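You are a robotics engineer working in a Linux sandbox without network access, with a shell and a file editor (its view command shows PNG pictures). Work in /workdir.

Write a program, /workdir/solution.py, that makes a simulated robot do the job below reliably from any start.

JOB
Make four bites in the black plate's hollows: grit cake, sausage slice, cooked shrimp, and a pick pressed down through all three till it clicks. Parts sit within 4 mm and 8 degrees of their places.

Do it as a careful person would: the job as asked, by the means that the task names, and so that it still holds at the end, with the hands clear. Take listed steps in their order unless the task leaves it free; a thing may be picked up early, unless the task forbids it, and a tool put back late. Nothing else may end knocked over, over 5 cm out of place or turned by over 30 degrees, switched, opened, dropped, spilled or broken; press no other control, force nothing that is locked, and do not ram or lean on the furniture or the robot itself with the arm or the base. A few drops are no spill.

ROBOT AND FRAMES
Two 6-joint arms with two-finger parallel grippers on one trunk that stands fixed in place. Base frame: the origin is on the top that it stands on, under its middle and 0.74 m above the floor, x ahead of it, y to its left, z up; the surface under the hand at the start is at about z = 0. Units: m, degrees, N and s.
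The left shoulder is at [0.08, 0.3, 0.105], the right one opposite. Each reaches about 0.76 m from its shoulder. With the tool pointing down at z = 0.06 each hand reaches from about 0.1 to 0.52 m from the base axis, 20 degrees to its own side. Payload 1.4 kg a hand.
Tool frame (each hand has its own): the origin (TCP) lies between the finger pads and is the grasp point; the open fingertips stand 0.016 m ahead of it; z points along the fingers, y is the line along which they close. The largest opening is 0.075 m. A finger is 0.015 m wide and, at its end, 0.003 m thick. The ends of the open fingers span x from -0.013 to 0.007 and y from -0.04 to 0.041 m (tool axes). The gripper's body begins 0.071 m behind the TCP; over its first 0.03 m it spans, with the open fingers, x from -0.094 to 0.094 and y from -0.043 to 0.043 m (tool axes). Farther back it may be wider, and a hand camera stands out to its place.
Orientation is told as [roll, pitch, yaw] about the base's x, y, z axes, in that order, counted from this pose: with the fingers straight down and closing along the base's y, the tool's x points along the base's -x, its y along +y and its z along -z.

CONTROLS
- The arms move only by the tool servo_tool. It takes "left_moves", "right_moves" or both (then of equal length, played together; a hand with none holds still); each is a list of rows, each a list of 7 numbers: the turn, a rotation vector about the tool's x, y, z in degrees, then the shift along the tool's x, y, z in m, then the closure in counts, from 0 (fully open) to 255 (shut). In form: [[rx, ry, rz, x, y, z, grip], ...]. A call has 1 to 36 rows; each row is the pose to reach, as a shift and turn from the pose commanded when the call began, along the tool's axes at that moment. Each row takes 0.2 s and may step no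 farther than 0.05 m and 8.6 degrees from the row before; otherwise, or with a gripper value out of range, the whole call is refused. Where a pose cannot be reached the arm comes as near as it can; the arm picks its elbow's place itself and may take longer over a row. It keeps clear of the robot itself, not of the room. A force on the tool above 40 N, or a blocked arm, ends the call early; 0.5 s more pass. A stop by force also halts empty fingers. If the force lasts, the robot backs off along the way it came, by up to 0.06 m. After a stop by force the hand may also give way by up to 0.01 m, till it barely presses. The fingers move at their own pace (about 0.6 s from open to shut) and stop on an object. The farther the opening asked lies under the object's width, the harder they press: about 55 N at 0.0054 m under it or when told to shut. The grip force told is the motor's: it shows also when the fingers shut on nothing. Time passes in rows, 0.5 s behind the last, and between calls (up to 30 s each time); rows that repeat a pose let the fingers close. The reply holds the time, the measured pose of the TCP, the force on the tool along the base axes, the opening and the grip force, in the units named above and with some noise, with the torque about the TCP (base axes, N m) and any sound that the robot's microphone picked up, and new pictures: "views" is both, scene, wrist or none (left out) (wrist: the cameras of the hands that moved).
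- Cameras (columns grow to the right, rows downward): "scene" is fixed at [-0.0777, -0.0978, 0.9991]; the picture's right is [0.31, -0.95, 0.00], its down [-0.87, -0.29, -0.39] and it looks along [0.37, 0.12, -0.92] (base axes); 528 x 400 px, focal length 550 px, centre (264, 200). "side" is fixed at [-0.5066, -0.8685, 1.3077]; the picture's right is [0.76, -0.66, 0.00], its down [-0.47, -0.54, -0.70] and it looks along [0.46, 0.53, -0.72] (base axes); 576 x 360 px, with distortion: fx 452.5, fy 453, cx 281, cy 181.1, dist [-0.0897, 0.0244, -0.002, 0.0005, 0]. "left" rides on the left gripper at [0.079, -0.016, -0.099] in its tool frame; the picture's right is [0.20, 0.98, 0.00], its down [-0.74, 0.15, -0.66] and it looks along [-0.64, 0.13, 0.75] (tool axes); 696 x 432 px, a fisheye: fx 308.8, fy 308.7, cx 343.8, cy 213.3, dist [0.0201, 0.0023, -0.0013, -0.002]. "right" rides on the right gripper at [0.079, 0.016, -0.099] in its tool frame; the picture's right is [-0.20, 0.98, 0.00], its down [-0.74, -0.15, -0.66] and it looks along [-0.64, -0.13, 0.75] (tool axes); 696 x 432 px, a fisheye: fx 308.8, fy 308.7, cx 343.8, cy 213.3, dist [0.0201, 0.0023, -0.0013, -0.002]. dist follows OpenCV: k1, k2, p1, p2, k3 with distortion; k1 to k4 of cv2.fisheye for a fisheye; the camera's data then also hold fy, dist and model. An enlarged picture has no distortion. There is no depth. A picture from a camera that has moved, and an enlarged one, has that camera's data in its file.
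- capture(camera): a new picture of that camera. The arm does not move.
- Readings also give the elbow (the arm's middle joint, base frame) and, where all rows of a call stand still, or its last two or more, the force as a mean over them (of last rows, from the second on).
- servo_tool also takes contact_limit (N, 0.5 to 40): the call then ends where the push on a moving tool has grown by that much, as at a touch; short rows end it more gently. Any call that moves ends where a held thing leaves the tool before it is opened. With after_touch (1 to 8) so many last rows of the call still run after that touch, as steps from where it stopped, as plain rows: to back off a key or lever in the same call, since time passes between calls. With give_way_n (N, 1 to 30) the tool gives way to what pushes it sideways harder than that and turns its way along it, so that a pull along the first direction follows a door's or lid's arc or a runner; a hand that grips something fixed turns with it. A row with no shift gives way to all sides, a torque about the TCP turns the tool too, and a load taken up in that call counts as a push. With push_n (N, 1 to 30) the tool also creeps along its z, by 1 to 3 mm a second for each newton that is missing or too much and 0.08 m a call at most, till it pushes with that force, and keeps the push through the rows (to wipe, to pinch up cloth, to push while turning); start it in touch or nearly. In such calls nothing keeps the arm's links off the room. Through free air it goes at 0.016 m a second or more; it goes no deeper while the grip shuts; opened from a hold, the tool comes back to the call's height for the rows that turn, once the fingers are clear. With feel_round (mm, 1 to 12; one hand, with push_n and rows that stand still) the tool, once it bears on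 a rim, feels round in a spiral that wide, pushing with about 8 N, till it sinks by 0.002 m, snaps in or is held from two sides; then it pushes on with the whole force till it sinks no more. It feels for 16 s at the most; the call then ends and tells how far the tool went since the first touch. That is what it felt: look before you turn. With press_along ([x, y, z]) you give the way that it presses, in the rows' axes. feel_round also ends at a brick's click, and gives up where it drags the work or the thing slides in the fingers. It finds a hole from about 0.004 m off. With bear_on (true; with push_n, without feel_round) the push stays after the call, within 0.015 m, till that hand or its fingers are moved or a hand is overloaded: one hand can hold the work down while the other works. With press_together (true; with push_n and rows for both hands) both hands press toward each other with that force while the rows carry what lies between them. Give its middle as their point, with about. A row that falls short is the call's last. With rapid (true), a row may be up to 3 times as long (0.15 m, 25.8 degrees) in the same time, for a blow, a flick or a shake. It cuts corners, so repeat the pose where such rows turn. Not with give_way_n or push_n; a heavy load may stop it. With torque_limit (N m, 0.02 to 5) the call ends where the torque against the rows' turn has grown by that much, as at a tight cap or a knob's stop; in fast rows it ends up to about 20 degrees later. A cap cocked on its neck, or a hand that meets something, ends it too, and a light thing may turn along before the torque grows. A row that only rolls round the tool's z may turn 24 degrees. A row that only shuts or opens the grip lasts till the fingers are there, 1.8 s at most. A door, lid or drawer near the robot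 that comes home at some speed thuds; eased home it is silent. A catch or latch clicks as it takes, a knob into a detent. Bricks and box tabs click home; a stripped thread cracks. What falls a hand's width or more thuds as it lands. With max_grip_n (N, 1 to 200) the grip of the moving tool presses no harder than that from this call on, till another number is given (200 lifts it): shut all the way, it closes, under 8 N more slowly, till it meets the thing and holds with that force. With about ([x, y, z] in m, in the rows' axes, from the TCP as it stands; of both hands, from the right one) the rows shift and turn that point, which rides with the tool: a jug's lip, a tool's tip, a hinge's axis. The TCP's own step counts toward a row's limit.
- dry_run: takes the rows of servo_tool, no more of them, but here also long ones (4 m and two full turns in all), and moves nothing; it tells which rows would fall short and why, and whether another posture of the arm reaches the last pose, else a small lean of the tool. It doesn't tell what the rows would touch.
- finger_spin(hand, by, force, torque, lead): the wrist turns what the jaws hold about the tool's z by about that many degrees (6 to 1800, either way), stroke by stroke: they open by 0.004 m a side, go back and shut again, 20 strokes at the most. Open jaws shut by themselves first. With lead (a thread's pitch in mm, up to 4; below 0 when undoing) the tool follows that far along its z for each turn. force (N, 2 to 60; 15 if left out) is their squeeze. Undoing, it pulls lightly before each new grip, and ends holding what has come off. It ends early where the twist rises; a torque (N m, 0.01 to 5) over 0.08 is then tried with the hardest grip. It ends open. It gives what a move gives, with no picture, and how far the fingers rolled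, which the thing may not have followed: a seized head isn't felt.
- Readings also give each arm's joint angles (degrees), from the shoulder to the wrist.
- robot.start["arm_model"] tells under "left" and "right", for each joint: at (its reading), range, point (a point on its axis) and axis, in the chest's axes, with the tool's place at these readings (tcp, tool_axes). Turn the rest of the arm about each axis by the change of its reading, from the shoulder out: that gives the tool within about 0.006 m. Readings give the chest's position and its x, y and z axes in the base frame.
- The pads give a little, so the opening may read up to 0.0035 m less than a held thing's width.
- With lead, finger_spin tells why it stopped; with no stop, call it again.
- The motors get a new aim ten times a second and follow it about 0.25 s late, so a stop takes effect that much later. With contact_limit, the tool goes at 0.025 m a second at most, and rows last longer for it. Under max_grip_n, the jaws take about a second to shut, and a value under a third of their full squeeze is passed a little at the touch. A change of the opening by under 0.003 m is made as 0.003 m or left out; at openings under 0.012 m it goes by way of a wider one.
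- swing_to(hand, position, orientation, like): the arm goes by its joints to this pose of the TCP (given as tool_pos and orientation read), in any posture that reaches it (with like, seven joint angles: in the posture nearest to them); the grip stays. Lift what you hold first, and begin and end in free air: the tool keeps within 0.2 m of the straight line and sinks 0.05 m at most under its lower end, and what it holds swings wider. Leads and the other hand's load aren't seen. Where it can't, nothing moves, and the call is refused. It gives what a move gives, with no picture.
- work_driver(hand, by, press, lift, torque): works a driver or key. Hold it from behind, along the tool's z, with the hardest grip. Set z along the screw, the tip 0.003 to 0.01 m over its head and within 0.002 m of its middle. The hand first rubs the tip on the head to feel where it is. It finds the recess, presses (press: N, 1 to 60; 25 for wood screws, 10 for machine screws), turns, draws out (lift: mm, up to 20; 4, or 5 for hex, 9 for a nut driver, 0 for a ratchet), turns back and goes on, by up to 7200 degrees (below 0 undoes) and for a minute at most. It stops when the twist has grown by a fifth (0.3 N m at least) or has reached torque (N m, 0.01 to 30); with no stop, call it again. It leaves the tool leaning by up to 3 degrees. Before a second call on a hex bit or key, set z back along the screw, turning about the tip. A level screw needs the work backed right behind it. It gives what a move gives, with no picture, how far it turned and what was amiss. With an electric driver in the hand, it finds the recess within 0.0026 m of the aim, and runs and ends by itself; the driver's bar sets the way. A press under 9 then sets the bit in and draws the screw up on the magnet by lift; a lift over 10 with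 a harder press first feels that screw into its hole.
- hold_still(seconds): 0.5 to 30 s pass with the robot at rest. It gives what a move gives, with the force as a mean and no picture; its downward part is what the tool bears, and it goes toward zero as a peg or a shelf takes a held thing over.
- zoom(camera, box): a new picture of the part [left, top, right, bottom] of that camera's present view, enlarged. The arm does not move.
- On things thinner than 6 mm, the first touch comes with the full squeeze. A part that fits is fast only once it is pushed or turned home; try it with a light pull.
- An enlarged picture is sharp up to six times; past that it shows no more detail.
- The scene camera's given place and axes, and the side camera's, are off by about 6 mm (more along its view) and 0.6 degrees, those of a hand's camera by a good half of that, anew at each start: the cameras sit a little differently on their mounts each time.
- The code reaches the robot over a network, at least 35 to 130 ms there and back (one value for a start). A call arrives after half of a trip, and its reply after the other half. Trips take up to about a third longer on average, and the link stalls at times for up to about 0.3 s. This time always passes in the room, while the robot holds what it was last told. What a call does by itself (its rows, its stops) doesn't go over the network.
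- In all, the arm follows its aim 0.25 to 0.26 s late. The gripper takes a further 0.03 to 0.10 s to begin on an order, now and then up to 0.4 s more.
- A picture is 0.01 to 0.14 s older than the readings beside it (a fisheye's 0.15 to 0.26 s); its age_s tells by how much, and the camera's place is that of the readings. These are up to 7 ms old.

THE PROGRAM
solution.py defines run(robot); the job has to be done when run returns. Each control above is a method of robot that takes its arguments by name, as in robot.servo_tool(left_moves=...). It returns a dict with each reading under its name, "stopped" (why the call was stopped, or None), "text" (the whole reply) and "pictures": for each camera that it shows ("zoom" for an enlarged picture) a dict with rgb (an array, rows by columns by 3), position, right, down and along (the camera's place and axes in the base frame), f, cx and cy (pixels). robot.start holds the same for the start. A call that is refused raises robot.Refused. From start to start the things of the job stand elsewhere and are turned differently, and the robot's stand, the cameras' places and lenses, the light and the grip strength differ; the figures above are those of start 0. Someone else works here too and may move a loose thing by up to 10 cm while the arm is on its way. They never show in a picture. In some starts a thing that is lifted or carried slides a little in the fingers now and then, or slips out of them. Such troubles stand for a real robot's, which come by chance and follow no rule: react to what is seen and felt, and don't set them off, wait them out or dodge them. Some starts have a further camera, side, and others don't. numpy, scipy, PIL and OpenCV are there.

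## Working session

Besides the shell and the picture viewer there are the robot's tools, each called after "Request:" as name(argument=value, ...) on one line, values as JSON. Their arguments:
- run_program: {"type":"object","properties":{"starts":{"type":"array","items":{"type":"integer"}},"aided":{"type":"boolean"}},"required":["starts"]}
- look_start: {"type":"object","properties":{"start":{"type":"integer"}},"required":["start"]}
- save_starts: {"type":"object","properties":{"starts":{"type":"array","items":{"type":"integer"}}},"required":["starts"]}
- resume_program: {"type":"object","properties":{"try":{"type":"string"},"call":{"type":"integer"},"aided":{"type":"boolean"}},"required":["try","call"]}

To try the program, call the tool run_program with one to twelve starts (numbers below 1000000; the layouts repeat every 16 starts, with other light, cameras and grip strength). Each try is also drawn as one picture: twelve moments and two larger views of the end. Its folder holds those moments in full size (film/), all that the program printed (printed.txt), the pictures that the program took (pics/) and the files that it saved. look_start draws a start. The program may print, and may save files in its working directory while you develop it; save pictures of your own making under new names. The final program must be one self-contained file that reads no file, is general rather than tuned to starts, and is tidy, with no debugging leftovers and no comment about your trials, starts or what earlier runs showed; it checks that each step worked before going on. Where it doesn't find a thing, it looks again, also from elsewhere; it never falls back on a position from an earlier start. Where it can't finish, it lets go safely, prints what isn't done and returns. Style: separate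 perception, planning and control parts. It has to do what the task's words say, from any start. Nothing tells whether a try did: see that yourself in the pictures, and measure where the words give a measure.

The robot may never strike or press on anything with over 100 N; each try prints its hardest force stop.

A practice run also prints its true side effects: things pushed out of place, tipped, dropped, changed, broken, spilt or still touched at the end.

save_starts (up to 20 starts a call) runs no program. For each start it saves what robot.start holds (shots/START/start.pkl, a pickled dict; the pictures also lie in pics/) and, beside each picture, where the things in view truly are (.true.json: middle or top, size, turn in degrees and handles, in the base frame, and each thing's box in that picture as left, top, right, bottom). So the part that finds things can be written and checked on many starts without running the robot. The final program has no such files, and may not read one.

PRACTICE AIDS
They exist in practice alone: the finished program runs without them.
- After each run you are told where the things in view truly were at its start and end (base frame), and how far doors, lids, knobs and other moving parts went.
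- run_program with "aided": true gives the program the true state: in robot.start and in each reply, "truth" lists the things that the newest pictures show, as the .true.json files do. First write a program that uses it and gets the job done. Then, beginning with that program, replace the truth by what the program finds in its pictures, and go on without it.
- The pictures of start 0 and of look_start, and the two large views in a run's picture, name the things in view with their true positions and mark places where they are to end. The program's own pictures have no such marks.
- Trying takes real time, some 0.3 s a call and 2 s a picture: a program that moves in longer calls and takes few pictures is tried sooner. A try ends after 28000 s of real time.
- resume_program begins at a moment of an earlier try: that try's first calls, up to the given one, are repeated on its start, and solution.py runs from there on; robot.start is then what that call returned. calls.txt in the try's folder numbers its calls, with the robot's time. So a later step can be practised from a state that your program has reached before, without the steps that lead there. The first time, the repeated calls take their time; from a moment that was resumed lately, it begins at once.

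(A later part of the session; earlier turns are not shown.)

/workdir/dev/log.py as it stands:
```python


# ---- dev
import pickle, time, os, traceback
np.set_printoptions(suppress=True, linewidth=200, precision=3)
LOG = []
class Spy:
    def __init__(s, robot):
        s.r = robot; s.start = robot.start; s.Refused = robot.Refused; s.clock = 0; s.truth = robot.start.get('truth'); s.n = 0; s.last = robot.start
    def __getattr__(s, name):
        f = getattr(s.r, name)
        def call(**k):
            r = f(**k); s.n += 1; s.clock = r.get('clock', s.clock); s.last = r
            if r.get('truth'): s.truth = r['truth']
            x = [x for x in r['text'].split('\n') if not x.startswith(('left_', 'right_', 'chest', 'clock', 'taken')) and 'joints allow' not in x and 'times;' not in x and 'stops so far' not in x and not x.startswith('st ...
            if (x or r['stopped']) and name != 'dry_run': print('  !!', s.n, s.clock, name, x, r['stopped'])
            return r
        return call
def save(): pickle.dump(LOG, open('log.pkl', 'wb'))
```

```bash
cd /workdir && cat src/d1_arm.py
```

```text
# ========================================================================================= control

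BACKLASH = np.array([0.16, 0.04, 0.01, 0.03, 0.07, 0.04]) * DEG
FRICTION_LAG = np.array([0.24, 0.53, 0.55, 0.55, 0.48, 0.38]) * DEG + BACKLASH
STIFFNESS = np.array([80, 150, 70, 40, 20, 10])
RUN_UPS = np.array(list(itertools.product(*[[-1.9, -1.2, -0.7, 0.7, 1.2, 1.9]] * 5, [0.8]))) * DEG
ROW_SHIFT, ROW_TURN, MOST_ROWS = 0.04, 7 * DEG, 36
SHUT = 255
FIRM_GRIP, NO_GRIP = 2.5, 0.6  # in N
HAND_BOX = [194, 4, 494, 304]  # the part of a hand's picture with the fingertips and what lies under them


class Setback(Exception):
    """A step did not go as planned; a fresh look may mend it."""


class NoWay(Setback):
    """A move could not be made, but nothing has been upset; another choice may do."""


def closure_for(opening):
    return int(np.clip(np.round((1 - opening / FULL_OPENING) * SHUT), 0, SHUT))


class Arm:
    """Moves one arm by its joints, making up for their friction."""

    def __init__(self, robot, name):
        self.robot, self.name = robot, name
        self.kinematics = Kinematics(robot.start["arm_model"][name], robot.start["chest position"])
        self.way = np.zeros(6)  # that each joint last moved
        self.snapped = self.calibrated = False
        self.note(robot.start)
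        self.mount = inverse(self.kinematics.forward(self.angles)) @ camera_pose(robot.start["pictures"][name])
        self.aim = None
        self.closure = 0
        self.lag = np.array([-FRICTION_LAG, FRICTION_LAG])

    def note(self, reply):
        axes = Rotation.from_euler("xyz", reply[f"{self.name}_orientation"], degrees=True).as_matrix() @ FINGERS_DOWN
        self.angles = self.kinematics.inverse(frame(reply[f"{self.name}_tool_pos"], axes)) - BACKLASH * self.way
        self.opening = reply[f"{self.name}_opening"]
        self.squeeze = reply[f"{self.name}_grasp_force"]
        self.snapped |= any(sound in str(reply.get("heard")) for sound in ("snap", "click"))

    @property
    def tool(self):
        return self.kinematics.tool(self.angles)

    def take_aim(self):
        """Rows count from the commanded pose, which is unknown at the start and after a stop."""
        angles = np.clip(self.angles, self.kinematics.low + 2 * DEG, self.kinematics.high - 2 * DEG)
        pose = self.kinematics.forward(angles)
        orientation = Rotation.from_matrix(pose[:3, :3] @ FINGERS_DOWN).as_euler("xyz", degrees=True)
        try:
            self.note(self.robot.swing_to(hand=self.name, position=origin(pose).tolist(), orientation=orientation.tolist()))
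        except self.robot.Refused:
            self.note(self.robot.hold_still(seconds=0.5))
        self.aim = angles

    def rows(self, aims):
        steps = inverse(self.kinematics.forward(self.aim)) @ self.kinematics.forward(aims)
        poses = np.hstack([unwound(turn_vector(steps)) / DEG, origin(steps)])
        return {f"{self.name}_moves": [[*pose, self.closure] for pose in poses.tolist()]}

    def first_barred(self, postures):
        """The index of the first of these postures that the robot would not let the arm reach, if any."""
        if self.aim is None:
            self.take_aim()
        try:
            short = re.search(r"fall short: row (\d+)", self.robot.dry_run(**self.rows(postures))["text"])
        except self.robot.Refused:
            return 0
        return int(short[1]) - 1 if short else None

    def barred_leg(self, route):
        each = MOST_ROWS // (len(route) - 1)
        index = self.first_barred(np.vstack([np.linspace(*leg, each + 1)[1:] for leg in zip(route, route[1:])]))
        return None if index is None else index // each

    def may_go(self, tools):
        """Whether the robot lets the arm go to these poses, and a little nearer to its body."""
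        out, across = self.kinematics.bearings(self.angles[0])
        postures = self.kinematics.solve(np.array([shifted(tool, 0.004 * way) for tool in tools for way in (-out, across, -across)]))
        postures = postures[self.kinematics.margin(postures) > 2 * DEG]
        return len(postures) > 0 and self.first_barred(postures) is None

    def send(self, aims, **options):
        """One row for each posture, and more where the step is too long for one."""
        aims = np.clip([self.aim, *aims], self.kinematics.low + 1.5 * DEG, self.kinematics.high - 1.5 * DEG)
        counts = 1 + (self.effort(aims) / 1.15).astype(int)
        aims = np.vstack([np.linspace(first, second, count + 1)[1:] for first, second, count in zip(aims, aims[1:], counts)])
        for batch in np.array_split(aims, 1 + (len(aims) - 1) // MOST_ROWS):
            try:
                reply = self.robot.servo_tool(**self.rows(batch), **options)
            except self.robot.Refused as refusal:
                self.aim = None
                raise Setback(f"the {self.name} arm's move was refused: {refusal}")
            self.note(reply)
            self.aim = batch[-1]
            if reply["stopped"] or "out of reach" in reply["text"]:
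                self.aim = None
                raise Setback(f"the {self.name} arm stopped: {reply['stopped'] or 'out of reach'}")

    def effort(self, path):
        """How many rows each step of a path is worth."""
        poses = self.kinematics.forward(path)
        steps = difference(poses[1:], poses[:-1])
        return np.max([np.linalg.norm(steps[:, :3], axis=1) / ROW_SHIFT, np.linalg.norm(steps[:, 3:], axis=1) / ROW_TURN,
                       abs(np.diff(path, axis=0)).max(1) / ROW_TURN], axis=0)

    def follow(self, path, still=0.12 * DEG):
        """Goes through postures; each joint that moves is led by its lag in that direction."""
        if self.aim is None:
            self.take_aim()
        aims, last = [self.aim], self.angles
        for angles in path:
            moving = (abs(angles - last) > still) | (np.sign(angles - last) == self.way)
            self.way, last = np.where(moving, np.sign(angles - last), self.way), np.where(moving, angles, last)
            aims.append(np.where(moving, angles + np.where(self.way > 0, self.lag[1], self.lag[0]), aims[-1]))
        self.send(aims[1:] + aims[-1:])

    def travel(self, route):
        """Along straight lines in the joints, gathering and losing speed gently."""
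        fine = np.vstack([np.linspace(first, second, 40) for first, second in zip([self.angles, *route[1:-1]], route[1:])])
        marks = np.r_[0, np.cumsum(self.effort(fine) + 1e-9)]
        count = int(marks[-1]) + 3
        speeds = np.minimum(np.minimum(np.arange(1, count + 1), np.arange(count, 0, -1)), 3)
        stops = np.cumsum([*speeds, 0, 0]) / speeds.sum() * marks[-1]
        self.follow(np.column_stack([np.interp(stops, marks, column) for column in fine.T]))

    def line(self, tool, step):
        """Postures on the straight way to a pose of the tool."""
        change = difference(tool, self.tool)
        count = 1 + int(max(np.linalg.norm(change[:3]) / step, np.linalg.norm(change[3:]) / (3 * DEG)))
        path = self.kinematics.solve(nudged(self.tool, np.outer(np.arange(1, count + 1) / count, change)))
        if self.kinematics.margin(path).min() < 0:
            raise Setback(f"the {self.name} arm cannot reach there")
        return path

    def slide(self, tool, step=0.012):
        self.follow(self.line(tool, step))

    def rise(self, height, slope=0.0):
        """Up as far as the arm can, and away from the shoulder by slope."""
        way = UP + slope * self.kinematics.bearings(self.angles[0])[0]
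        path = self.kinematics.solve(shifted(self.tool, np.outer(np.linspace(0, height, 2 + int(height / 0.008))[1:], way)))
        self.follow(path[np.logical_and.accumulate((self.kinematics.margin(path) > 2 * DEG) & (path[:, 2] > 10 * DEG))])

    def withdraw(self, height):
        """Up out of the work to this height; outward as well where the way straight up is barred."""
        for slope in (0, 0.4, 1.0):
            with contextlib.suppress(Setback):
                return self.rise(max(height - origin(self.tool)[2], 0.005), slope)

    def settle(self, tool, point=(0, 0, 0), sideways=0.0007, upright=0.0015, tries=7, blocked=0.005):
        """Brings a point of the tool to its place from above with all joints sliding, which repeats well.

        Returns the miss. It does not try again where the tool stays higher than blocked.
        """
        goal, spot = self.line(tool, 1.0)[-1], frame(point)
        motion = difference(self.kinematics.tool(goal + 1e-5 * np.eye(6)) @ spot, self.kinematics.tool(goal) @ spot).T / 1e-5
        moves = RUN_UPS @ motion[:3].T
        run_up = RUN_UPS[np.argmin(np.linalg.norm(moves[:, :2], axis=1) + 0.3 * abs(moves[:, 2] - 0.007))]
        weights = 1 / np.array([0.0003] * 3 + [0.3 * DEG] * 3)
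        gain = np.linalg.pinv(np.vstack([motion * weights[:, None], np.eye(6) / (0.15 * DEG)]))[:, :6] * weights
        sides = (run_up < 0).astype(int), np.arange(6)
        for _ in range(tries):
            lead_in = self.line(self.kinematics.tool(goal + run_up), 0.015)
            self.follow([*lead_in, *(goal + np.outer([1, 0.6, 0.3, 0.1, 0], run_up))])
            miss = difference(tool @ spot, self.tool @ spot)
            if miss[2] < -blocked:
                break
            self.lag[sides] = np.clip(self.lag[sides] + 0.5 * gain @ miss, *np.sort(np.outer([0, 2.2], -np.sign(run_up) * FRICTION_LAG), axis=0))
            if np.linalg.norm(miss[:2]) < sideways and abs(miss[2]) < upright:
                break
        return miss

    def press(self, tool, forces):
        """Presses straight down from this pose, harder step by step, until something clicks. Tells whether it did."""
        drift = np.zeros(6)
        for force in forces:
            drift[2] = difference(self.tool, tool)[2] - 0.001
            angles = self.kinematics.solve(nudged(tool, drift))
            torques = -force * self.kinematics.jacobian(angles)[2]
            aim = angles + torques / STIFFNESS + np.clip(torques / 0.5, -1, 1) * FRICTION_LAG
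            self.send(self.aim + np.outer([1 / 3, 2 / 3, 1, 1, 1], aim - self.aim))
            if self.snapped:
                break
            drift += [0.6, 0.6, 0, 0.4, 0.4, 0.4] * difference(tool, self.tool)
        self.send(np.linspace(self.aim, self.angles, 4)[1:])
        return self.snapped

    def snapshot(self):
        return Snapshot(self.robot.zoom(camera=self.name, box=HAND_BOX)["pictures"]["zoom"], self.angles, self.opening)

    def look(self):
        return hand_view(self.snapshot(), self.kinematics, self.mount)

    def rest(self, rows, **options):
        if self.aim is None:
            self.take_aim()
        self.send(np.tile(self.aim, (rows, 1)), **options)

    def open(self, opening):
        if self.closure != closure_for(opening):
            self.closure = closure_for(opening)
            self.rest(3)

    def shut(self, force):
        """Closes the fingers until they stand still."""
        self.closure = SHUT
        self.rest(6, max_grip_n=force)
        for _ in range(3):
            before = self.opening
            self.rest(1)
            if before - self.opening < 0.001:
                break

    def feel(self):
        """The grip's force, as a mean of some readings."""
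        return np.mean([self.squeeze] + [self.robot.hold_still(seconds=0.5)[f"{self.name}_grasp_force"] for _ in range(2)])

    def grasp(self, kind):
        """The fingers pass their force limit by varying amounts, so it is set low and they close anew until the hold is firm.

        On food they are then told to stay where they are, lest they bite deeper when it shifts.
        """
        self.shut(kind.force)
        for more in (0.3, 0.6, 1.0, 1.5):
            if self.feel() > FIRM_GRIP:
                break
            self.open(self.opening + 0.009)
            self.shut(kind.force + more)
        if kind is not PICK:
            self.closure = closure_for(self.opening)

    def holds(self, kind):
        return abs(self.opening - kind.width) < 0.14 * kind.width

    def is_empty(self):
        return self.opening < 0.002 or (self.squeeze < 2 * NO_GRIP and self.feel() < NO_GRIP)
```

```bash
cd /workdir && dev/build.sh dev/log.py dev/trace.py && python -c "import solution" && cat src/d2_job.py
```

```text
LOOKOUT_AZIMUTHS = np.array([40, -20, -80, 145, 100]) * DEG
MOST_SETBACKS = 14
MOST_ATTEMPTS = 4  # to place a part before it is put back and taken anew


class Job:
    """Surveys the table and moves the parts one by one, checking each."""

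    def __init__(self, robot):
        self.robot = robot
        self.arms = [Arm(robot, name) for name in ("right", "left")]
        self.world = World([arm.kinematics for arm in self.arms])
        self.scene_pose = camera_pose(robot.start["pictures"]["scene"])
        self.busy = None  # the arm that is not parked
        self.last_goal = None  # an arm and the posture that it was sent to
        self.move, self.in_hand = None, None  # of the part that is held
        self.came_from, self.attempts = None, 0
        self.phantoms = []  # parts that were not there when the hand came
        self.maybes = []  # doubtful finds since the last survey

    # ------------------------------------------------------------------ getting about

    def go(self, arm, posture, slack=0.003):
        """Takes an arm to a posture, with the other one parked."""
        if self.busy is not arm:
            self.park()
        load = load_balls(self.move.part.kind, self.in_hand) if self.move and self.move.arm is arm else ()
        self.last_goal = arm, posture
        route = plan_route(self.world.space(arm.kinematics, slack=slack), arm.angles, posture, arm.opening, load, arm.barred_leg)
        if route is None:
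            raise NoWay(f"the {arm.name} arm has no free way")
        self.busy = arm
        arm.travel(route)

    def park(self):
        if self.busy:
            self.go(self.busy, parked(self.busy.kinematics))
            self.busy = None

    def shun(self):
        if self.last_goal:
            arm, posture = self.last_goal
            self.world.shunned[arm.kinematics].append(posture)

    def fold_arms(self):
        """Parks the arms before anything is known of the table: up first, then aside."""
        for arm in self.arms:
            kinematics = arm.kinematics
            folded = np.r_[arm.angles[0], parked(kinematics)[1:4], arm.angles[4:]]
            arm.travel([arm.angles, *raised(kinematics, arm.angles, 0.07), folded, parked(kinematics)])

    # ------------------------------------------------------------------ looking

    def scene_view(self):
        return View(self.robot.capture(camera="scene")["pictures"]["scene"], self.scene_pose)

    def close_up(self, camera, whole, part):
        point = apply(part.pose, part.kind.height * UP)
        middle, half = whole.project(point), max(0.06 * whole.scale(point), 50)
        box = np.clip([middle - half, middle + half], 0, whole.rgb.shape[1::-1]).astype(int).ravel().tolist()
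        return View(self.robot.zoom(camera=camera, box=box)["pictures"]["zoom"], whole.pose)

    def locate_plate(self, view):
        """The first time, the plate's size also tells how high the scene camera is."""
        first = self.world.plate is None
        guess = find_plate(TopView(view, PLATE_SIZE[2]))[0]
        fit = refine(view, PLATE_OUTLINE, guess, spread(0.01, 0.01 if first else 0.0001, 0.01, 3), (5, 4, 3, 2))
        if fit.support < SURE:
            raise Setback("the plate is not to be seen")
        self.world.move_plate(level(origin(fit.pose) * [1, 1, 0], heading(fit.pose)))
        view.pose = self.scene_pose = shifted(self.scene_pose, -origin(fit.pose) * UP)

    def locate_card(self, top):
        fit = refine(top.view, CARD_SHAPE, find_card(top)[0], spread(0.02, 0.0001, 0.01, 3), (10, 8, 6, 4, 3))
        if fit.support < SURE:
            raise Setback("the recipe card is not to be seen")
        self.world.card = fit.pose

    def locate_part(self, view, part, reach, most_turn=24):
        """Measures a loose part; anew if it cannot lie at the height that was expected."""
        for _ in range(2):
            expected = origin(part.pose)[2]
            part = measure_part(view, part, reach, 0.0002 if self.world.on_plate(part) else 0.001, most_turn)
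            if part.kind is not PICK:
                part.pose = self.world.laid(part, origin(view.pose))
            if abs(origin(part.pose)[2] - expected) < 0.002:
                break
            reach, most_turn = 0.006, 8
        return part

    def add_parts(self, camera, whole, table):
        """Adds the loose parts that a view shows, each confirmed in a close-up. What fell may also lie on a bite."""
        world = self.world
        candidates = [(part, 0.008) for part in find_parts(whole.without(solids(world.loose + world.placed()), 1), table)]
        candidates += [(Part(kind, world.site(hollow) @ level(KINDS[len(bite)].seat * UP)), 0.045, 180)
                       for hollow, bite in enumerate(world.bites) if bite for kind in KINDS[len(bite):-1]]
        for candidate, *reach in candidates:
            if world.short_of(candidate.kind) and not is_among(candidate, world.loose) and whole.shows(origin(candidate.pose)):
                part = self.locate_part(self.close_up(camera, whole, candidate), candidate, *reach)
                if not is_among(part, world.loose):
                    (world.loose if part.score > VERY_SURE and not is_among(part, self.phantoms) else self.maybes).append(part)

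    def add_if_short(self, parts):
        for part in parts:
            if self.world.short_of(part.kind) and not is_among(part, self.world.loose):
                self.world.loose.append(part)

    def review_bite(self, whole, hollow):
        """Strikes off the parts of a bite that no longer show there, unless something covers them."""
        world = self.world
        for part in reversed(world.stack(hollow)):
            if not world.in_sight(part, origin(whole.pose)) or any(apart(part.pose, stray.pose) < 0.04 for stray in world.strays()):
                break
            if measure_part(self.close_up("scene", whole, part), part, 0.004, 0.0002).score > SURE:
                break
            world.bites[hollow].pop()

    def survey(self):
        """Finds everything afresh with the arms parked. Parts that do not show are taken to lie where they did."""
        self.park()
        world, view = self.world, self.scene_view()
        self.locate_plate(view)
        top = TopView(view, 0.0)
        self.locate_card(top)
        earlier, world.loose, self.maybes = world.loose, world.strays(), []
        self.add_parts("scene", view, top.table)
        placed = len(world.placed())
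        for hollow in range(len(HOLLOWS)):
            self.review_bite(view, hollow)
        if len(world.placed()) < placed:
            self.add_parts("scene", view, top.table)
        self.add_if_short(earlier)
        world.map_table([top, TopView(View(self.robot.start["pictures"]["scene"], self.scene_pose), 0.0)])

    def search_further(self):
        """While parts are missing, each arm swings round to uncover the table and to look for itself.

        If that does not help, the likeliest of the doubtful finds are taken on trust.
        """
        for arm, azimuth in itertools.product(self.arms, LOOKOUT_AZIMUTHS):
            if not any(self.world.short_of(kind) for kind in KINDS):
                break
            try:
                self.go(arm, lookout(arm.kinematics, azimuth))
            except NoWay:
                continue
            whole = Snapshot(self.robot.capture(camera=arm.name)["pictures"][arm.name], arm.angles, arm.opening)
            self.add_parts("scene", self.scene_view(), None)
            self.add_parts(arm.name, hand_view(whole, arm.kinematics, arm.mount), None)
        doubts = {part: 0.1 * sum(is_among(part, [other]) for other in self.phantoms) - part.score for part in self.maybes}
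        self.add_if_short(part for part in sorted(doubts, key=doubts.get) if part.score > 0.8 * SURE)

    def calibrate_arm(self, arm):
        """Finds an arm's errors from its views of the plate, and ties it to the scene camera there."""
        kinematics, plate, snapshots = arm.kinematics, self.world.plate, []
        arm.open(FULL_OPENING)
        for posture in calibration_postures(self.world.space(kinematics, slack=0.02), plate):
            with contextlib.suppress(NoWay):
                self.go(arm, posture, 0.02)
                snapshots.append(arm.snapshot())
        self.park()
        self.locate_plate(self.scene_view())
        if len(snapshots) < 4 or apart(plate, self.world.plate) > 0.003:
            raise Setback("the plate was not seen often enough in one place")
        mount, support = find_mount(snapshots, arm.mount)
        mount, seen, misfits = calibrate(snapshots, kinematics, mount, plate, 0.012)
        if support < SURE or np.sum(misfits < 6) < len(misfits) - 1:
            kinematics.set_errors(USUAL_ERRORS[:6], USUAL_ERRORS[6:12])
            raise Setback(f"the {arm.name} hand's views of the plate do not agree")
        arm.mount, arm.calibrated, kinematics.stand = mount, True, plate @ inverse(seen) @ kinematics.stand

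    def align(self, view):
        """Puts the plate where a hand's view shows it."""
        world = self.world
        fit = measure_plate(view.without(solids(world.loose + world.placed()), 8), world.plate)
        if fit.support < SURE or apart(fit.pose, world.plate) > 0.01:
            raise Setback("the plate is not where it was")
        world.move_plate(level(origin(fit.pose), heading(fit.pose)))

    def find_again(self, arm, part, reach):
        """Measures a loose part under the hand. Returns how far off it was."""
        view = arm.look()
        if self.world.on_plate(part):
            self.align(view)
        seen = self.locate_part(view, part, reach)
        if seen.score < SURE:
            self.world.loose.remove(part)
            self.phantoms.append(part)
            raise Setback(f"a {part.kind.name} is no longer where it was")
        miss, part.pose = difference(seen.pose, part.pose), seen.pose
        return miss

    # ------------------------------------------------------------------ taking

    def choose(self, kind, hollows):
        """The next move towards this step. What lies astray on the plate comes first."""
        world, strays = self.world, self.world.strays()
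        parts = strays[:1] or [part for part in world.loose if part.kind is kind]
        if not parts:
            raise Setback(f"no {kind.name} is to be found")
        lacking = world.lacking(parts[0].kind)[:len(parts)]
        if strays:
            lacking = [min(hollows, key=lambda hollow: apart(world.site(hollow), parts[0].pose))]
        move = choose_move(world, self.arms, parts, lacking, hollows, self.busy)
        if move.cost >= NO_WAY or move.part.kind is not kind or len(strays) > 1:
            move = choose_relay(world, self.arms, move.part, move.hollow)
        if move.cost >= NO_WAY:
            raise Setback(f"a {move.part.kind.name} lies out of reach")
        return move

    def sight(self, move):
        """Brings the open hand over the part and looks. Tells whether the part lies as planned for."""
        arm, part, kind = move.arm, move.part, move.part.kind
        if self.busy is not arm:
            self.park()
        arm.open(kind.width + PLAY_TO_TAKE)
        self.go(arm, arm.kinematics.solve(hover(part.pose @ move.grip, kind)))
        miss = self.find_again(arm, part, 0.02)
        return np.linalg.norm(miss[:2]) < 0.009 and abs(miss[5]) < 10 * DEG

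    def take(self, move):
        arm, part, kind = move.arm, move.part, move.part.kind
        tool = shifted(part.pose @ move.grip, 0.0007 * self.world.on_plate(part) * UP)
        if not arm.may_go([shifted(tool, kind.lift * UP), tool]):
            raise NoWay(f"the {arm.name} arm would meet the robot's body")
        for height, within in ((0.005, 0.002), (0, 0.001)):
            miss = arm.settle(shifted(tool, height * UP), PAD_POINT, within, within)
            if np.linalg.norm(miss[:3]) > 0.004:
                raise Setback(f"the fingers did not get round a {kind.name}")
        arm.grasp(kind)
        if not arm.holds(kind):
            arm.open(kind.width + PLAY_TO_TAKE)
            raise Setback(f"the fingers did not close on a {kind.name}")
        self.world.loose.remove(part)
        self.world.retakes[kind, move.hollow] += self.world.on_plate(part)
        off_middle = (origin(inverse(arm.tool) @ part.pose) - origin(inverse(move.grip)))[1]
        self.move, self.in_hand = move, frame([0, -off_middle, 0]) @ inverse(arm.tool) @ part.pose
        self.came_from, self.attempts, tool = part.pose, 0, arm.tool
        arm.rise(kind.lift)
        self.check_load()
        if kind is PICK:
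            self.came_from = level([*origin(tool @ self.in_hand)[:2], origin(part.pose)[2]])

    def check_load(self):
        """Measures how the held part sits in the fingers, and returns the rest of that view."""
        arm, kind = self.move.arm, self.move.part.kind
        if arm.is_empty():
            raise Setback(f"the {kind.name} has left the fingers")
        view = arm.look()
        held = measure_held(view, Part(kind, arm.tool @ self.in_hand), arm.tool, arm.opening)
        if arm.holds(kind) and held.score > 0.8 * SURE:
            self.in_hand = inverse(arm.tool) @ held.pose
        elif self.move.spot is not self.came_from:
            self.turn_back()
            raise NoWay(f"the {kind.name} sits askew in the fingers")
        return view.without(solids([held]), 5)

    def turn_back(self):
        """The held part is to go back to where it came from."""
        self.move = self.move._replace(hollow=None, spot=self.came_from)

    # ------------------------------------------------------------------ placing

    def target(self):
        move = self.move
        return move.spot if move.hollow is None else self.world.goal(move.part.kind, move.hollow)

    def check_bite(self, view, hollow):
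        """The top part of a bite must still sit well; else it has to be placed anew."""
        for part in self.world.stack(hollow)[-1:]:
            seen = measure_part(view, part, 0.012, 0.0002)
            if seen.score < SURE:
                self.world.bites[hollow].pop()
                raise Setback(f"the {part.kind.name} of bite {hollow + 1} is not to be seen")
            if apart(seen.pose, part.pose) > 0.003 or abs(wrap(heading(seen.pose) - heading(part.pose))) > 10 * DEG:
                self.world.bites[hollow].pop()
                self.world.loose.append(seen)
                if not self.world.accept(seen, hollow):
                    self.turn_back()
                    raise NoWay(f"the {part.kind.name} of bite {hollow + 1} has moved")

    def bring(self):
        """Carries the held part over its target and looks at both. Returns the pose for the part."""
        arm, kind = self.move.arm, self.move.part.kind
        spin, cost = choose_release(self.world.space(arm.kinematics), kind, self.target(), self.in_hand)
        if np.isinf(cost) and self.move.spot is not self.came_from:
            self.turn_back()
            raise NoWay(f"the {kind.name} cannot be left as it is held")
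        self.go(arm, arm.kinematics.solve(hover(self.target() @ spin @ inverse(self.in_hand), kind)))
        view = self.check_load()
        if self.move.hollow is not None:
            self.align(view)
            self.check_bite(view, self.move.hollow)
        return self.target() @ spin

    def set_down(self, arm, tool):
        """Brings the part just over its place. It must not be pressed on, or the hand would sink as the fingers open."""
        def lower_to(height, *tolerances):
            return height - arm.settle(shifted(tool, height * UP), origin(self.in_hand), *tolerances)[2]

        reached = lower_to(0.007)
        if reached < 0.011:
            reached = lower_to(0.0012, 0.0009, 0.003, 5)
        elif self.move.hollow is not None:
            raise Setback(f"something lies under the {self.move.part.kind.name}")
        if reached > 0.0026:
            lower_to(reached + 0.001, 0.0009, 0.003, 5)

    def thread(self, arm, tool):
        """Leads the pick's tip through the shrimp's curl and down the holes. Tells whether it went in."""
        for height in (0.046, 0.03):
            miss = arm.settle(shifted(tool, height * UP), origin(self.in_hand))
            if np.linalg.norm(miss[:2]) > 0.002 or miss[2] < -0.0033:
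                return False
        for height in (0.021, 0.011, 0.005):
            arm.slide(shifted(tool, height * UP), 0.004)
            if difference(arm.tool, tool)[2] > height + 0.0033:
                return False
        return True

    def set_pick(self, arm, tool):
        """Stands the pick in the holder, or presses it home in a bite."""
        arm.snapped = False
        if not self.thread(arm, tool) or (self.move.hollow is not None and not arm.press(tool, range(3, 31, 3))):
            arm.rise(PICK.lift - difference(arm.tool, tool)[2])
            raise NoWay("the pick did not go home")

    def place(self):
        """Leaves the held part at its target. It counts for a bite if it is then seen to sit well."""
        self.attempts += 1
        if self.attempts > MOST_ATTEMPTS:
            self.turn_back()
        arm, kind, hollow = self.move.arm, self.move.part.kind, self.move.hollow
        part = Part(kind, self.bring())
        tool = part.pose @ inverse(self.in_hand)
        (self.set_pick if kind is PICK else self.set_down)(arm, tool)
        self.move = None
        self.world.loose.append(part)
        if kind is PICK and hollow is not None:
            self.world.accept(part, hollow)
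        arm.open(max(arm.opening + 0.002, kind.width) + PLAY_TO_LEAVE)
        arm.rise(kind.lift)
        arm.slide(hover(tool, kind))
        if part in self.world.loose:
            self.find_again(arm, part, 0.012)
            if hollow is not None:
                self.world.accept(part, hollow)

    # ------------------------------------------------------------------ the whole

    def get_clear(self):
        """Lifts the hand out of the work, and puts back what it still holds."""
        if self.busy:
            self.busy.withdraw(min(origin(self.busy.kinematics.tool(self.last_goal[1]))[2], 0.14))
        if self.move and self.move.arm.is_empty():
            self.move = None
        if self.move:
            self.turn_back()
            self.place()

    def take_stock(self):
        """Gets clear of the work and finds out how things stand."""
        if self.world.plate is None:
            self.fold_arms()
        self.get_clear()
        self.survey()
        for arm in self.arms:
            if not arm.calibrated:
                self.calibrate_arm(arm)
        self.search_further()

    def build(self):
        for _ in range(3 * len(KINDS) * len(HOLLOWS)):
            try:
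                if self.move:
                    self.place()
                elif step := self.world.next_step():
                    move = self.choose(*step)
                    if self.sight(move) and not (move.hollow is not None and self.world.accept(move.part, move.hollow)):
                        self.take(move)
                else:
                    return
            except NoWay:
                self.shun()

    def work(self):
        """Builds until a survey finds all four bites whole."""
        for _ in range(MOST_SETBACKS):
            try:
                self.take_stock()
                if not self.world.next_step():
                    return
                self.build()
            except Setback as setback:
                print(f"Setback: {setback}.")
                self.shun()
        for _ in range(MOST_ATTEMPTS):
            with contextlib.suppress(Setback):
                self.get_clear()
                return self.park()

    def report(self):
        for hollow, bite in enumerate(self.world.bites):
            lacks = ", ".join(kind.name for kind in KINDS[len(bite):])
            print(f"Bite {hollow + 1}:", f"not done, it lacks: {lacks}." if lacks else "done.")


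def run(robot):
    job = Job(robot)
    job.work()
    job.report()
```

Request:
run_program(starts=[4,11,15,3,5,10,13,0,1,12,18,20], aided=true)

```text
start 4: the program ran to its end; ended at 954 s after 693 calls; force stops 0; side effects: none; picture: runs/042_start4/film.png
truly, at the start (base frame, m): long stoneware plate middle [0.293, -0.161, 0.006], turned -91.0 degrees; grit cake middle [0.462, 0.164, 0.01], turned 90.0 degrees; sausage slice middle [0.093, 0.03, 0.005], turned 29.0 degrees; cooked shrimp middle [0.463, -0.081, 0.011], turned -85.0 degrees; grit cake middle [0.079, -0.107, 0.01], turned -98.0 degrees; sausage slice middle [0.336, 0.057, 0.005], turned 68.0 degrees; cooked shrimp middle [0.458, -0.159, 0.011], turned 5.0 degrees; grit cake middle [0.607, 0.098, 0.01], turned 66.0 degrees; sausage slice middle [0.256, -0.571, 0.005], turned 0.0 degrees; cooked shrimp middle [0.451, -0.235, 0.011], turned 120.0 degrees; grit cake middle [0.34, 0.175, 0.01], turned -27.0 degrees; sausage slice middle [0.615, -0.477, 0.005], turned 44.0 degrees; cooked shrimp middle [0.444, -0.313, 0.011], turned -165.0 degrees; bamboo pick middle [0.319, -0.491, 0.044], turned -101.0 degrees; bamboo pick middle [0.364, -0.5, 0.044], turned -101.0 degrees; bamboo pick middle [0.409, -0.509, 0.044], turned -101.0 degrees
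truly, at the end (base frame, m): long stoneware plate middle [0.293, -0.161, 0.006], turned -91.0 degrees; grit cake middle [0.295, -0.122, 0.017], turned 53.0 degrees; sausage slice middle [0.093, 0.03, 0.005], turned 29.0 degrees; cooked shrimp middle [0.463, -0.081, 0.011], turned -85.0 degrees; grit cake middle [0.29, -0.278, 0.017], turned -91.0 degrees; sausage slice middle [0.336, 0.057, 0.005], turned 68.0 degrees; cooked shrimp middle [0.458, -0.159, 0.011], turned 5.0 degrees; grit cake middle [0.705, 0.079, 0.01], turned 74.0 degrees; sausage slice middle [0.256, -0.571, 0.005], turned 0.0 degrees; cooked shrimp middle [0.451, -0.235, 0.011], turned 120.0 degrees; grit cake middle [0.296, -0.044, 0.017], turned -60.0 degrees; sausage slice middle [0.615, -0.477, 0.005], turned 44.0 degrees; cooked shrimp middle [0.444, -0.313, 0.011], turned -165.0 degrees; bamboo pick middle [0.319, -0.491, 0.044], turned -101.0 degrees; bamboo pick middle [0.364, -0.5, 0.044], turned -101.0 degrees; bamboo pick middle [0.409, -0.509, 0.044], turned -101.0 degrees
Setback: a grit cake is no longer where it was.
Setback: no grit cake is to be found.
Setback: no grit cake is to be found.
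Setback: no grit cake is to be found.
Setback: no grit cake is to be found.
Setback: no grit cake is to be found.
Setback: no grit cake is to be found.
Setback: no grit cake is to be found.
Bite 1: not done, it lacks: sausage slice, shrimp, pick.
Bite 2: not done, it lacks: sausage slice, shrimp, pick.
Bite 3: not done, it lacks: grit cake, sausage slice, shrimp, pick.
Bite 4: not done, it lacks: sausage slice, shrimp, pick.
calls 693 clock 954.3 real 1082 cpu 235

start 11: the program ran to its end; ended at 875 s after 893 calls; force stops 0; side effects: none; picture: runs/042_start11/film.png
truly, at the start (base frame, m): long stoneware plate middle [0.297, -0.121, 0.006], turned -91.0 degrees; grit cake middle [0.072, 0.121, 0.01], turned 5.0 degrees; sausage slice middle [0.257, 0.2, 0.005], turned 128.0 degrees; cooked shrimp middle [0.474, 0.054, 0.011], turned -89.0 degrees; grit cake middle [0.465, 0.225, 0.01], turned -17.0 degrees; sausage slice middle [0.363, 0.315, 0.005], turned -137.0 degrees; cooked shrimp middle [0.462, -0.023, 0.011], turned 1.0 degrees; grit cake middle [0.188, -0.139, 0.01], turned -38.0 degrees; sausage slice middle [0.132, -0.38, 0.005], turned 30.0 degrees; cooked shrimp middle [0.449, -0.099, 0.011], turned 116.0 degrees; grit cake middle [0.169, 0.206, 0.01], turned 176.0 degrees; sausage slice middle [0.43, -0.505, 0.005], turned 161.0 degrees; cooked shrimp middle [0.435, -0.176, 0.011], turned -169.0 degrees; bamboo pick middle [0.243, -0.406, 0.044], turned -88.0 degrees; bamboo pick middle [0.289, -0.404, 0.044], turned -88.0 degrees; bamboo pick middle [0.335, -0.403, 0.044], turned -88.0 degrees
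truly, at the end (base frame, m): long stoneware plate middle [0.297, -0.121, 0.006], turned -91.0 degrees; grit cake middle [0.298, -0.083, 0.017], turned -3.0 degrees; sausage slice middle [0.298, -0.081, 0.032], turned 56.0 degrees; cooked shrimp middle [0.3, -0.007, 0.044], turned 29.0 degrees; grit cake middle [0.295, -0.161, 0.017], turned -66.0 degrees; sausage slice middle [0.3, -0.006, 0.032], turned -168.0 degrees; cooked shrimp middle [0.462, -0.023, 0.011], turned 1.0 degrees; grit cake middle [0.295, -0.239, 0.017], turned -74.0 degrees; sausage slice middle [0.132, -0.38, 0.005], turned 30.0 degrees; cooked shrimp middle [0.449, -0.099, 0.011], turned 116.0 degrees; grit cake middle [0.299, -0.006, 0.017], turned 123.0 degrees; sausage slice middle [0.296, -0.161, 0.032], turned -151.0 degrees; cooked shrimp middle [0.435, -0.176, 0.011], turned -169.0 degrees; bamboo pick middle [0.243, -0.406, 0.044], turned -88.0 degrees; bamboo pick middle [0.289, -0.405, 0.044], turned -88.0 degrees; bamboo pick middle [0.335, -0.403, 0.044], turned -88.0 degrees
  !! 276 412.9 servo_tool ['heard: snap'] None
Setback: a sausage slice lies out of reach.
Setback: a sausage slice lies out of reach.
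Setback: a sausage slice lies out of reach.
Setback: a sausage slice lies out of reach.
Setback: a sausage slice lies out of reach.
Setback: a sausage slice lies out of reach.
Bite 1: done.
Bite 2: not done, it lacks: shrimp, pick.
Bite 3: not done, it lacks: shrimp, pick.
Bite 4: not done, it lacks: sausage slice, shrimp, pick.
calls 893 clock 839.4 real 1006 cpu 115

start 15: the program ran to its end; ended at 1179 s after 943 calls; force stops 0; side effects: bite shrimp1 broken; picture: runs/042_start15/film.png
truly, at the start (base frame, m): long stoneware plate middle [0.205, 0.079, 0.006], turned -84.0 degrees; grit cake middle [0.065, 0.465, 0.01], turned -43.0 degrees; sausage slice middle [-0.029, 0.32, 0.005], turned -78.0 degrees; cooked shrimp middle [0.367, 0.249, 0.011], turned -85.0 degrees; grit cake middle [0.238, 0.444, 0.01], turned -86.0 degrees; sausage slice middle [0.563, 0.392, 0.005], turned -164.0 degrees; cooked shrimp middle [0.361, 0.171, 0.011], turned 5.0 degrees; grit cake middle [0.298, 0.357, 0.01], turned 32.0 degrees; sausage slice middle [0.073, 0.116, 0.005], turned -66.0 degrees; cooked shrimp middle [0.354, 0.095, 0.011], turned 120.0 degrees; grit cake middle [0.354, 0.528, 0.01], turned -81.0 degrees; sausage slice middle [0.209, -0.22, 0.005], turned 180.0 degrees; cooked shrimp middle [0.346, 0.017, 0.011], turned -165.0 degrees; bamboo pick middle [0.314, -0.183, 0.044], turned -81.0 degrees; bamboo pick middle [0.36, -0.175, 0.044], turned -81.0 degrees; bamboo pick middle [0.405, -0.168, 0.044], turned -81.0 degrees
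truly, at the end (base frame, m): long stoneware plate middle [0.205, 0.079, 0.006], turned -84.0 degrees; grit cake middle [0.218, -0.039, 0.017], turned 149.0 degrees; sausage slice middle [0.208, 0.038, 0.032], turned 103.0 degrees; cooked shrimp middle [0.192, 0.196, 0.044], turned 36.0 degrees; grit cake middle [0.208, 0.039, 0.017], turned -175.0 degrees; sausage slice middle [0.202, 0.118, 0.032], turned -77.0 degrees; cooked shrimp middle [0.209, 0.038, 0.044], turned 30.0 degrees; grit cake middle [0.201, 0.118, 0.017], turned -1.0 degrees; sausage slice middle [0.193, 0.196, 0.032], turned -145.0 degrees; cooked shrimp middle [0.202, 0.118, 0.044], turned 35.0 degrees; grit cake middle [0.192, 0.197, 0.017], turned -50.0 degrees; sausage slice middle [0.218, -0.039, 0.032], turned -114.0 degrees; cooked shrimp middle [0.218, -0.039, 0.044], turned 36.0 degrees; bamboo pick middle [0.192, 0.197, 0.05], turned -41.0 degrees; bamboo pick middle [0.218, -0.039, 0.05], turned -46.0 degrees; bamboo pick middle [0.208, 0.039, 0.05], turned -35.0 degrees
Setback: the shrimp has left the fingers.
Setback: the fingers did not close on a shrimp.
  !! 520 561.3 servo_tool ['heard: snap'] None
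solution.py:1892: RuntimeWarning: invalid value encountered in arccos
  _wrapm(Job,'choose',lambda m,*a:P('MOVE',m.part.kind.name,m.arm.name,_f(origin(m.part.pose),3),'->',m.hollow if m.spot is None else _f(origin(m.spot),3),'cost %.1f lean %.0f'%(m.cost,np.arccos(-m.grip[2,2])/DEG)))
Setback: a shrimp is no longer where it was.
  !! 864 1062.3 servo_tool ['heard: snap'] None
  !! 898 1113.1 servo_tool ['heard: snap'] None
  !! 931 1162.5 servo_tool ['heard: snap'] None
Bite 1: done.
Bite 2: done.
Bite 3: done.
Bite 4: done.
calls 943 clock 1176.8 real 1523 cpu 124

start 3: the program ran to its end; ended at 1149 s after 879 calls; force stops 0; side effects: none; picture: runs/042_start3/film.png
truly, at the start (base frame, m): long stoneware plate middle [0.197, 0.023, 0.006], turned -87.0 degrees; grit cake middle [0.339, 0.359, 0.01], turned 1.0 degrees; sausage slice middle [0.496, 0.322, 0.005], turned 147.0 degrees; cooked shrimp middle [0.329, 0.157, 0.011], turned -72.0 degrees; grit cake middle [0.189, 0.343, 0.01], turned -121.0 degrees; sausage slice middle [0.187, 0.238, 0.005], turned -35.0 degrees; cooked shrimp middle [0.341, 0.08, 0.011], turned 18.0 degrees; grit cake middle [0.068, 0.135, 0.01], turned -108.0 degrees; sausage slice middle [0.086, 0.049, 0.005], turned -150.0 degrees; cooked shrimp middle [0.35, 0.004, 0.011], turned 133.0 degrees; grit cake middle [0.317, 0.462, 0.01], turned 35.0 degrees; sausage slice middle [0.007, -0.095, 0.005], turned 85.0 degrees; cooked shrimp middle [0.36, -0.074, 0.011], turned -152.0 degrees; bamboo pick middle [0.229, -0.247, 0.044], turned -68.0 degrees; bamboo pick middle [0.272, -0.229, 0.044], turned -68.0 degrees; bamboo pick middle [0.315, -0.212, 0.044], turned -68.0 degrees
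truly, at the end (base frame, m): long stoneware plate middle [0.197, 0.023, 0.006], turned -87.0 degrees; grit cake middle [0.189, 0.138, 0.017], turned -58.0 degrees; sausage slice middle [0.198, -0.017, 0.032], turned 149.0 degrees; cooked shrimp middle [0.19, 0.137, 0.044], turned 32.0 degrees; grit cake middle [0.194, 0.06, 0.017], turned 116.0 degrees; sausage slice middle [0.202, -0.095, 0.032], turned 162.0 degrees; cooked shrimp middle [0.194, 0.06, 0.044], turned 31.0 degrees; grit cake middle [0.198, -0.018, 0.017], turned -113.0 degrees; sausage slice middle [0.194, 0.06, 0.032], turned -159.0 degrees; cooked shrimp middle [0.205, -0.095, 0.044], turned 32.0 degrees; grit cake middle [0.203, -0.095, 0.017], turned 41.0 degrees; sausage slice middle [0.188, 0.139, 0.032], turned 82.0 degrees; cooked shrimp middle [0.198, -0.019, 0.044], turned 33.0 degrees; bamboo pick middle [0.198, -0.018, 0.05], turned -11.0 degrees; bamboo pick middle [0.194, 0.06, 0.05], turned -39.0 degrees; bamboo pick middle [0.189, 0.138, 0.05], turned -30.0 degrees
  !! 213 283.9 servo_tool [] stopped in row 7 (left hand): the held thing left the tool; the commanded pose is now the measured one
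Setback: the left arm stopped: stopped in row 7 (left hand): the held thing left the tool; the commanded pose is now the measured one.
  !! 221 295.1 servo_tool [] stopped in row 2 (left hand): the held thing left the tool; the commanded pose is now the measured one
Setback: the left arm stopped: stopped in row 2 (left hand): the held thing left the tool; the commanded pose is now the measured one.
  !! 222 296.1 swing_to ['stopped (left hand): the held thing left the tool; the commanded pose is now the measured one'] stopped (left hand): the held thing left the tool; the commanded pose is now the measured one
  !! 227 305.4 servo_tool [] stopped in row 2 (left hand): the held thing left the tool; the commanded pose is now the measured one
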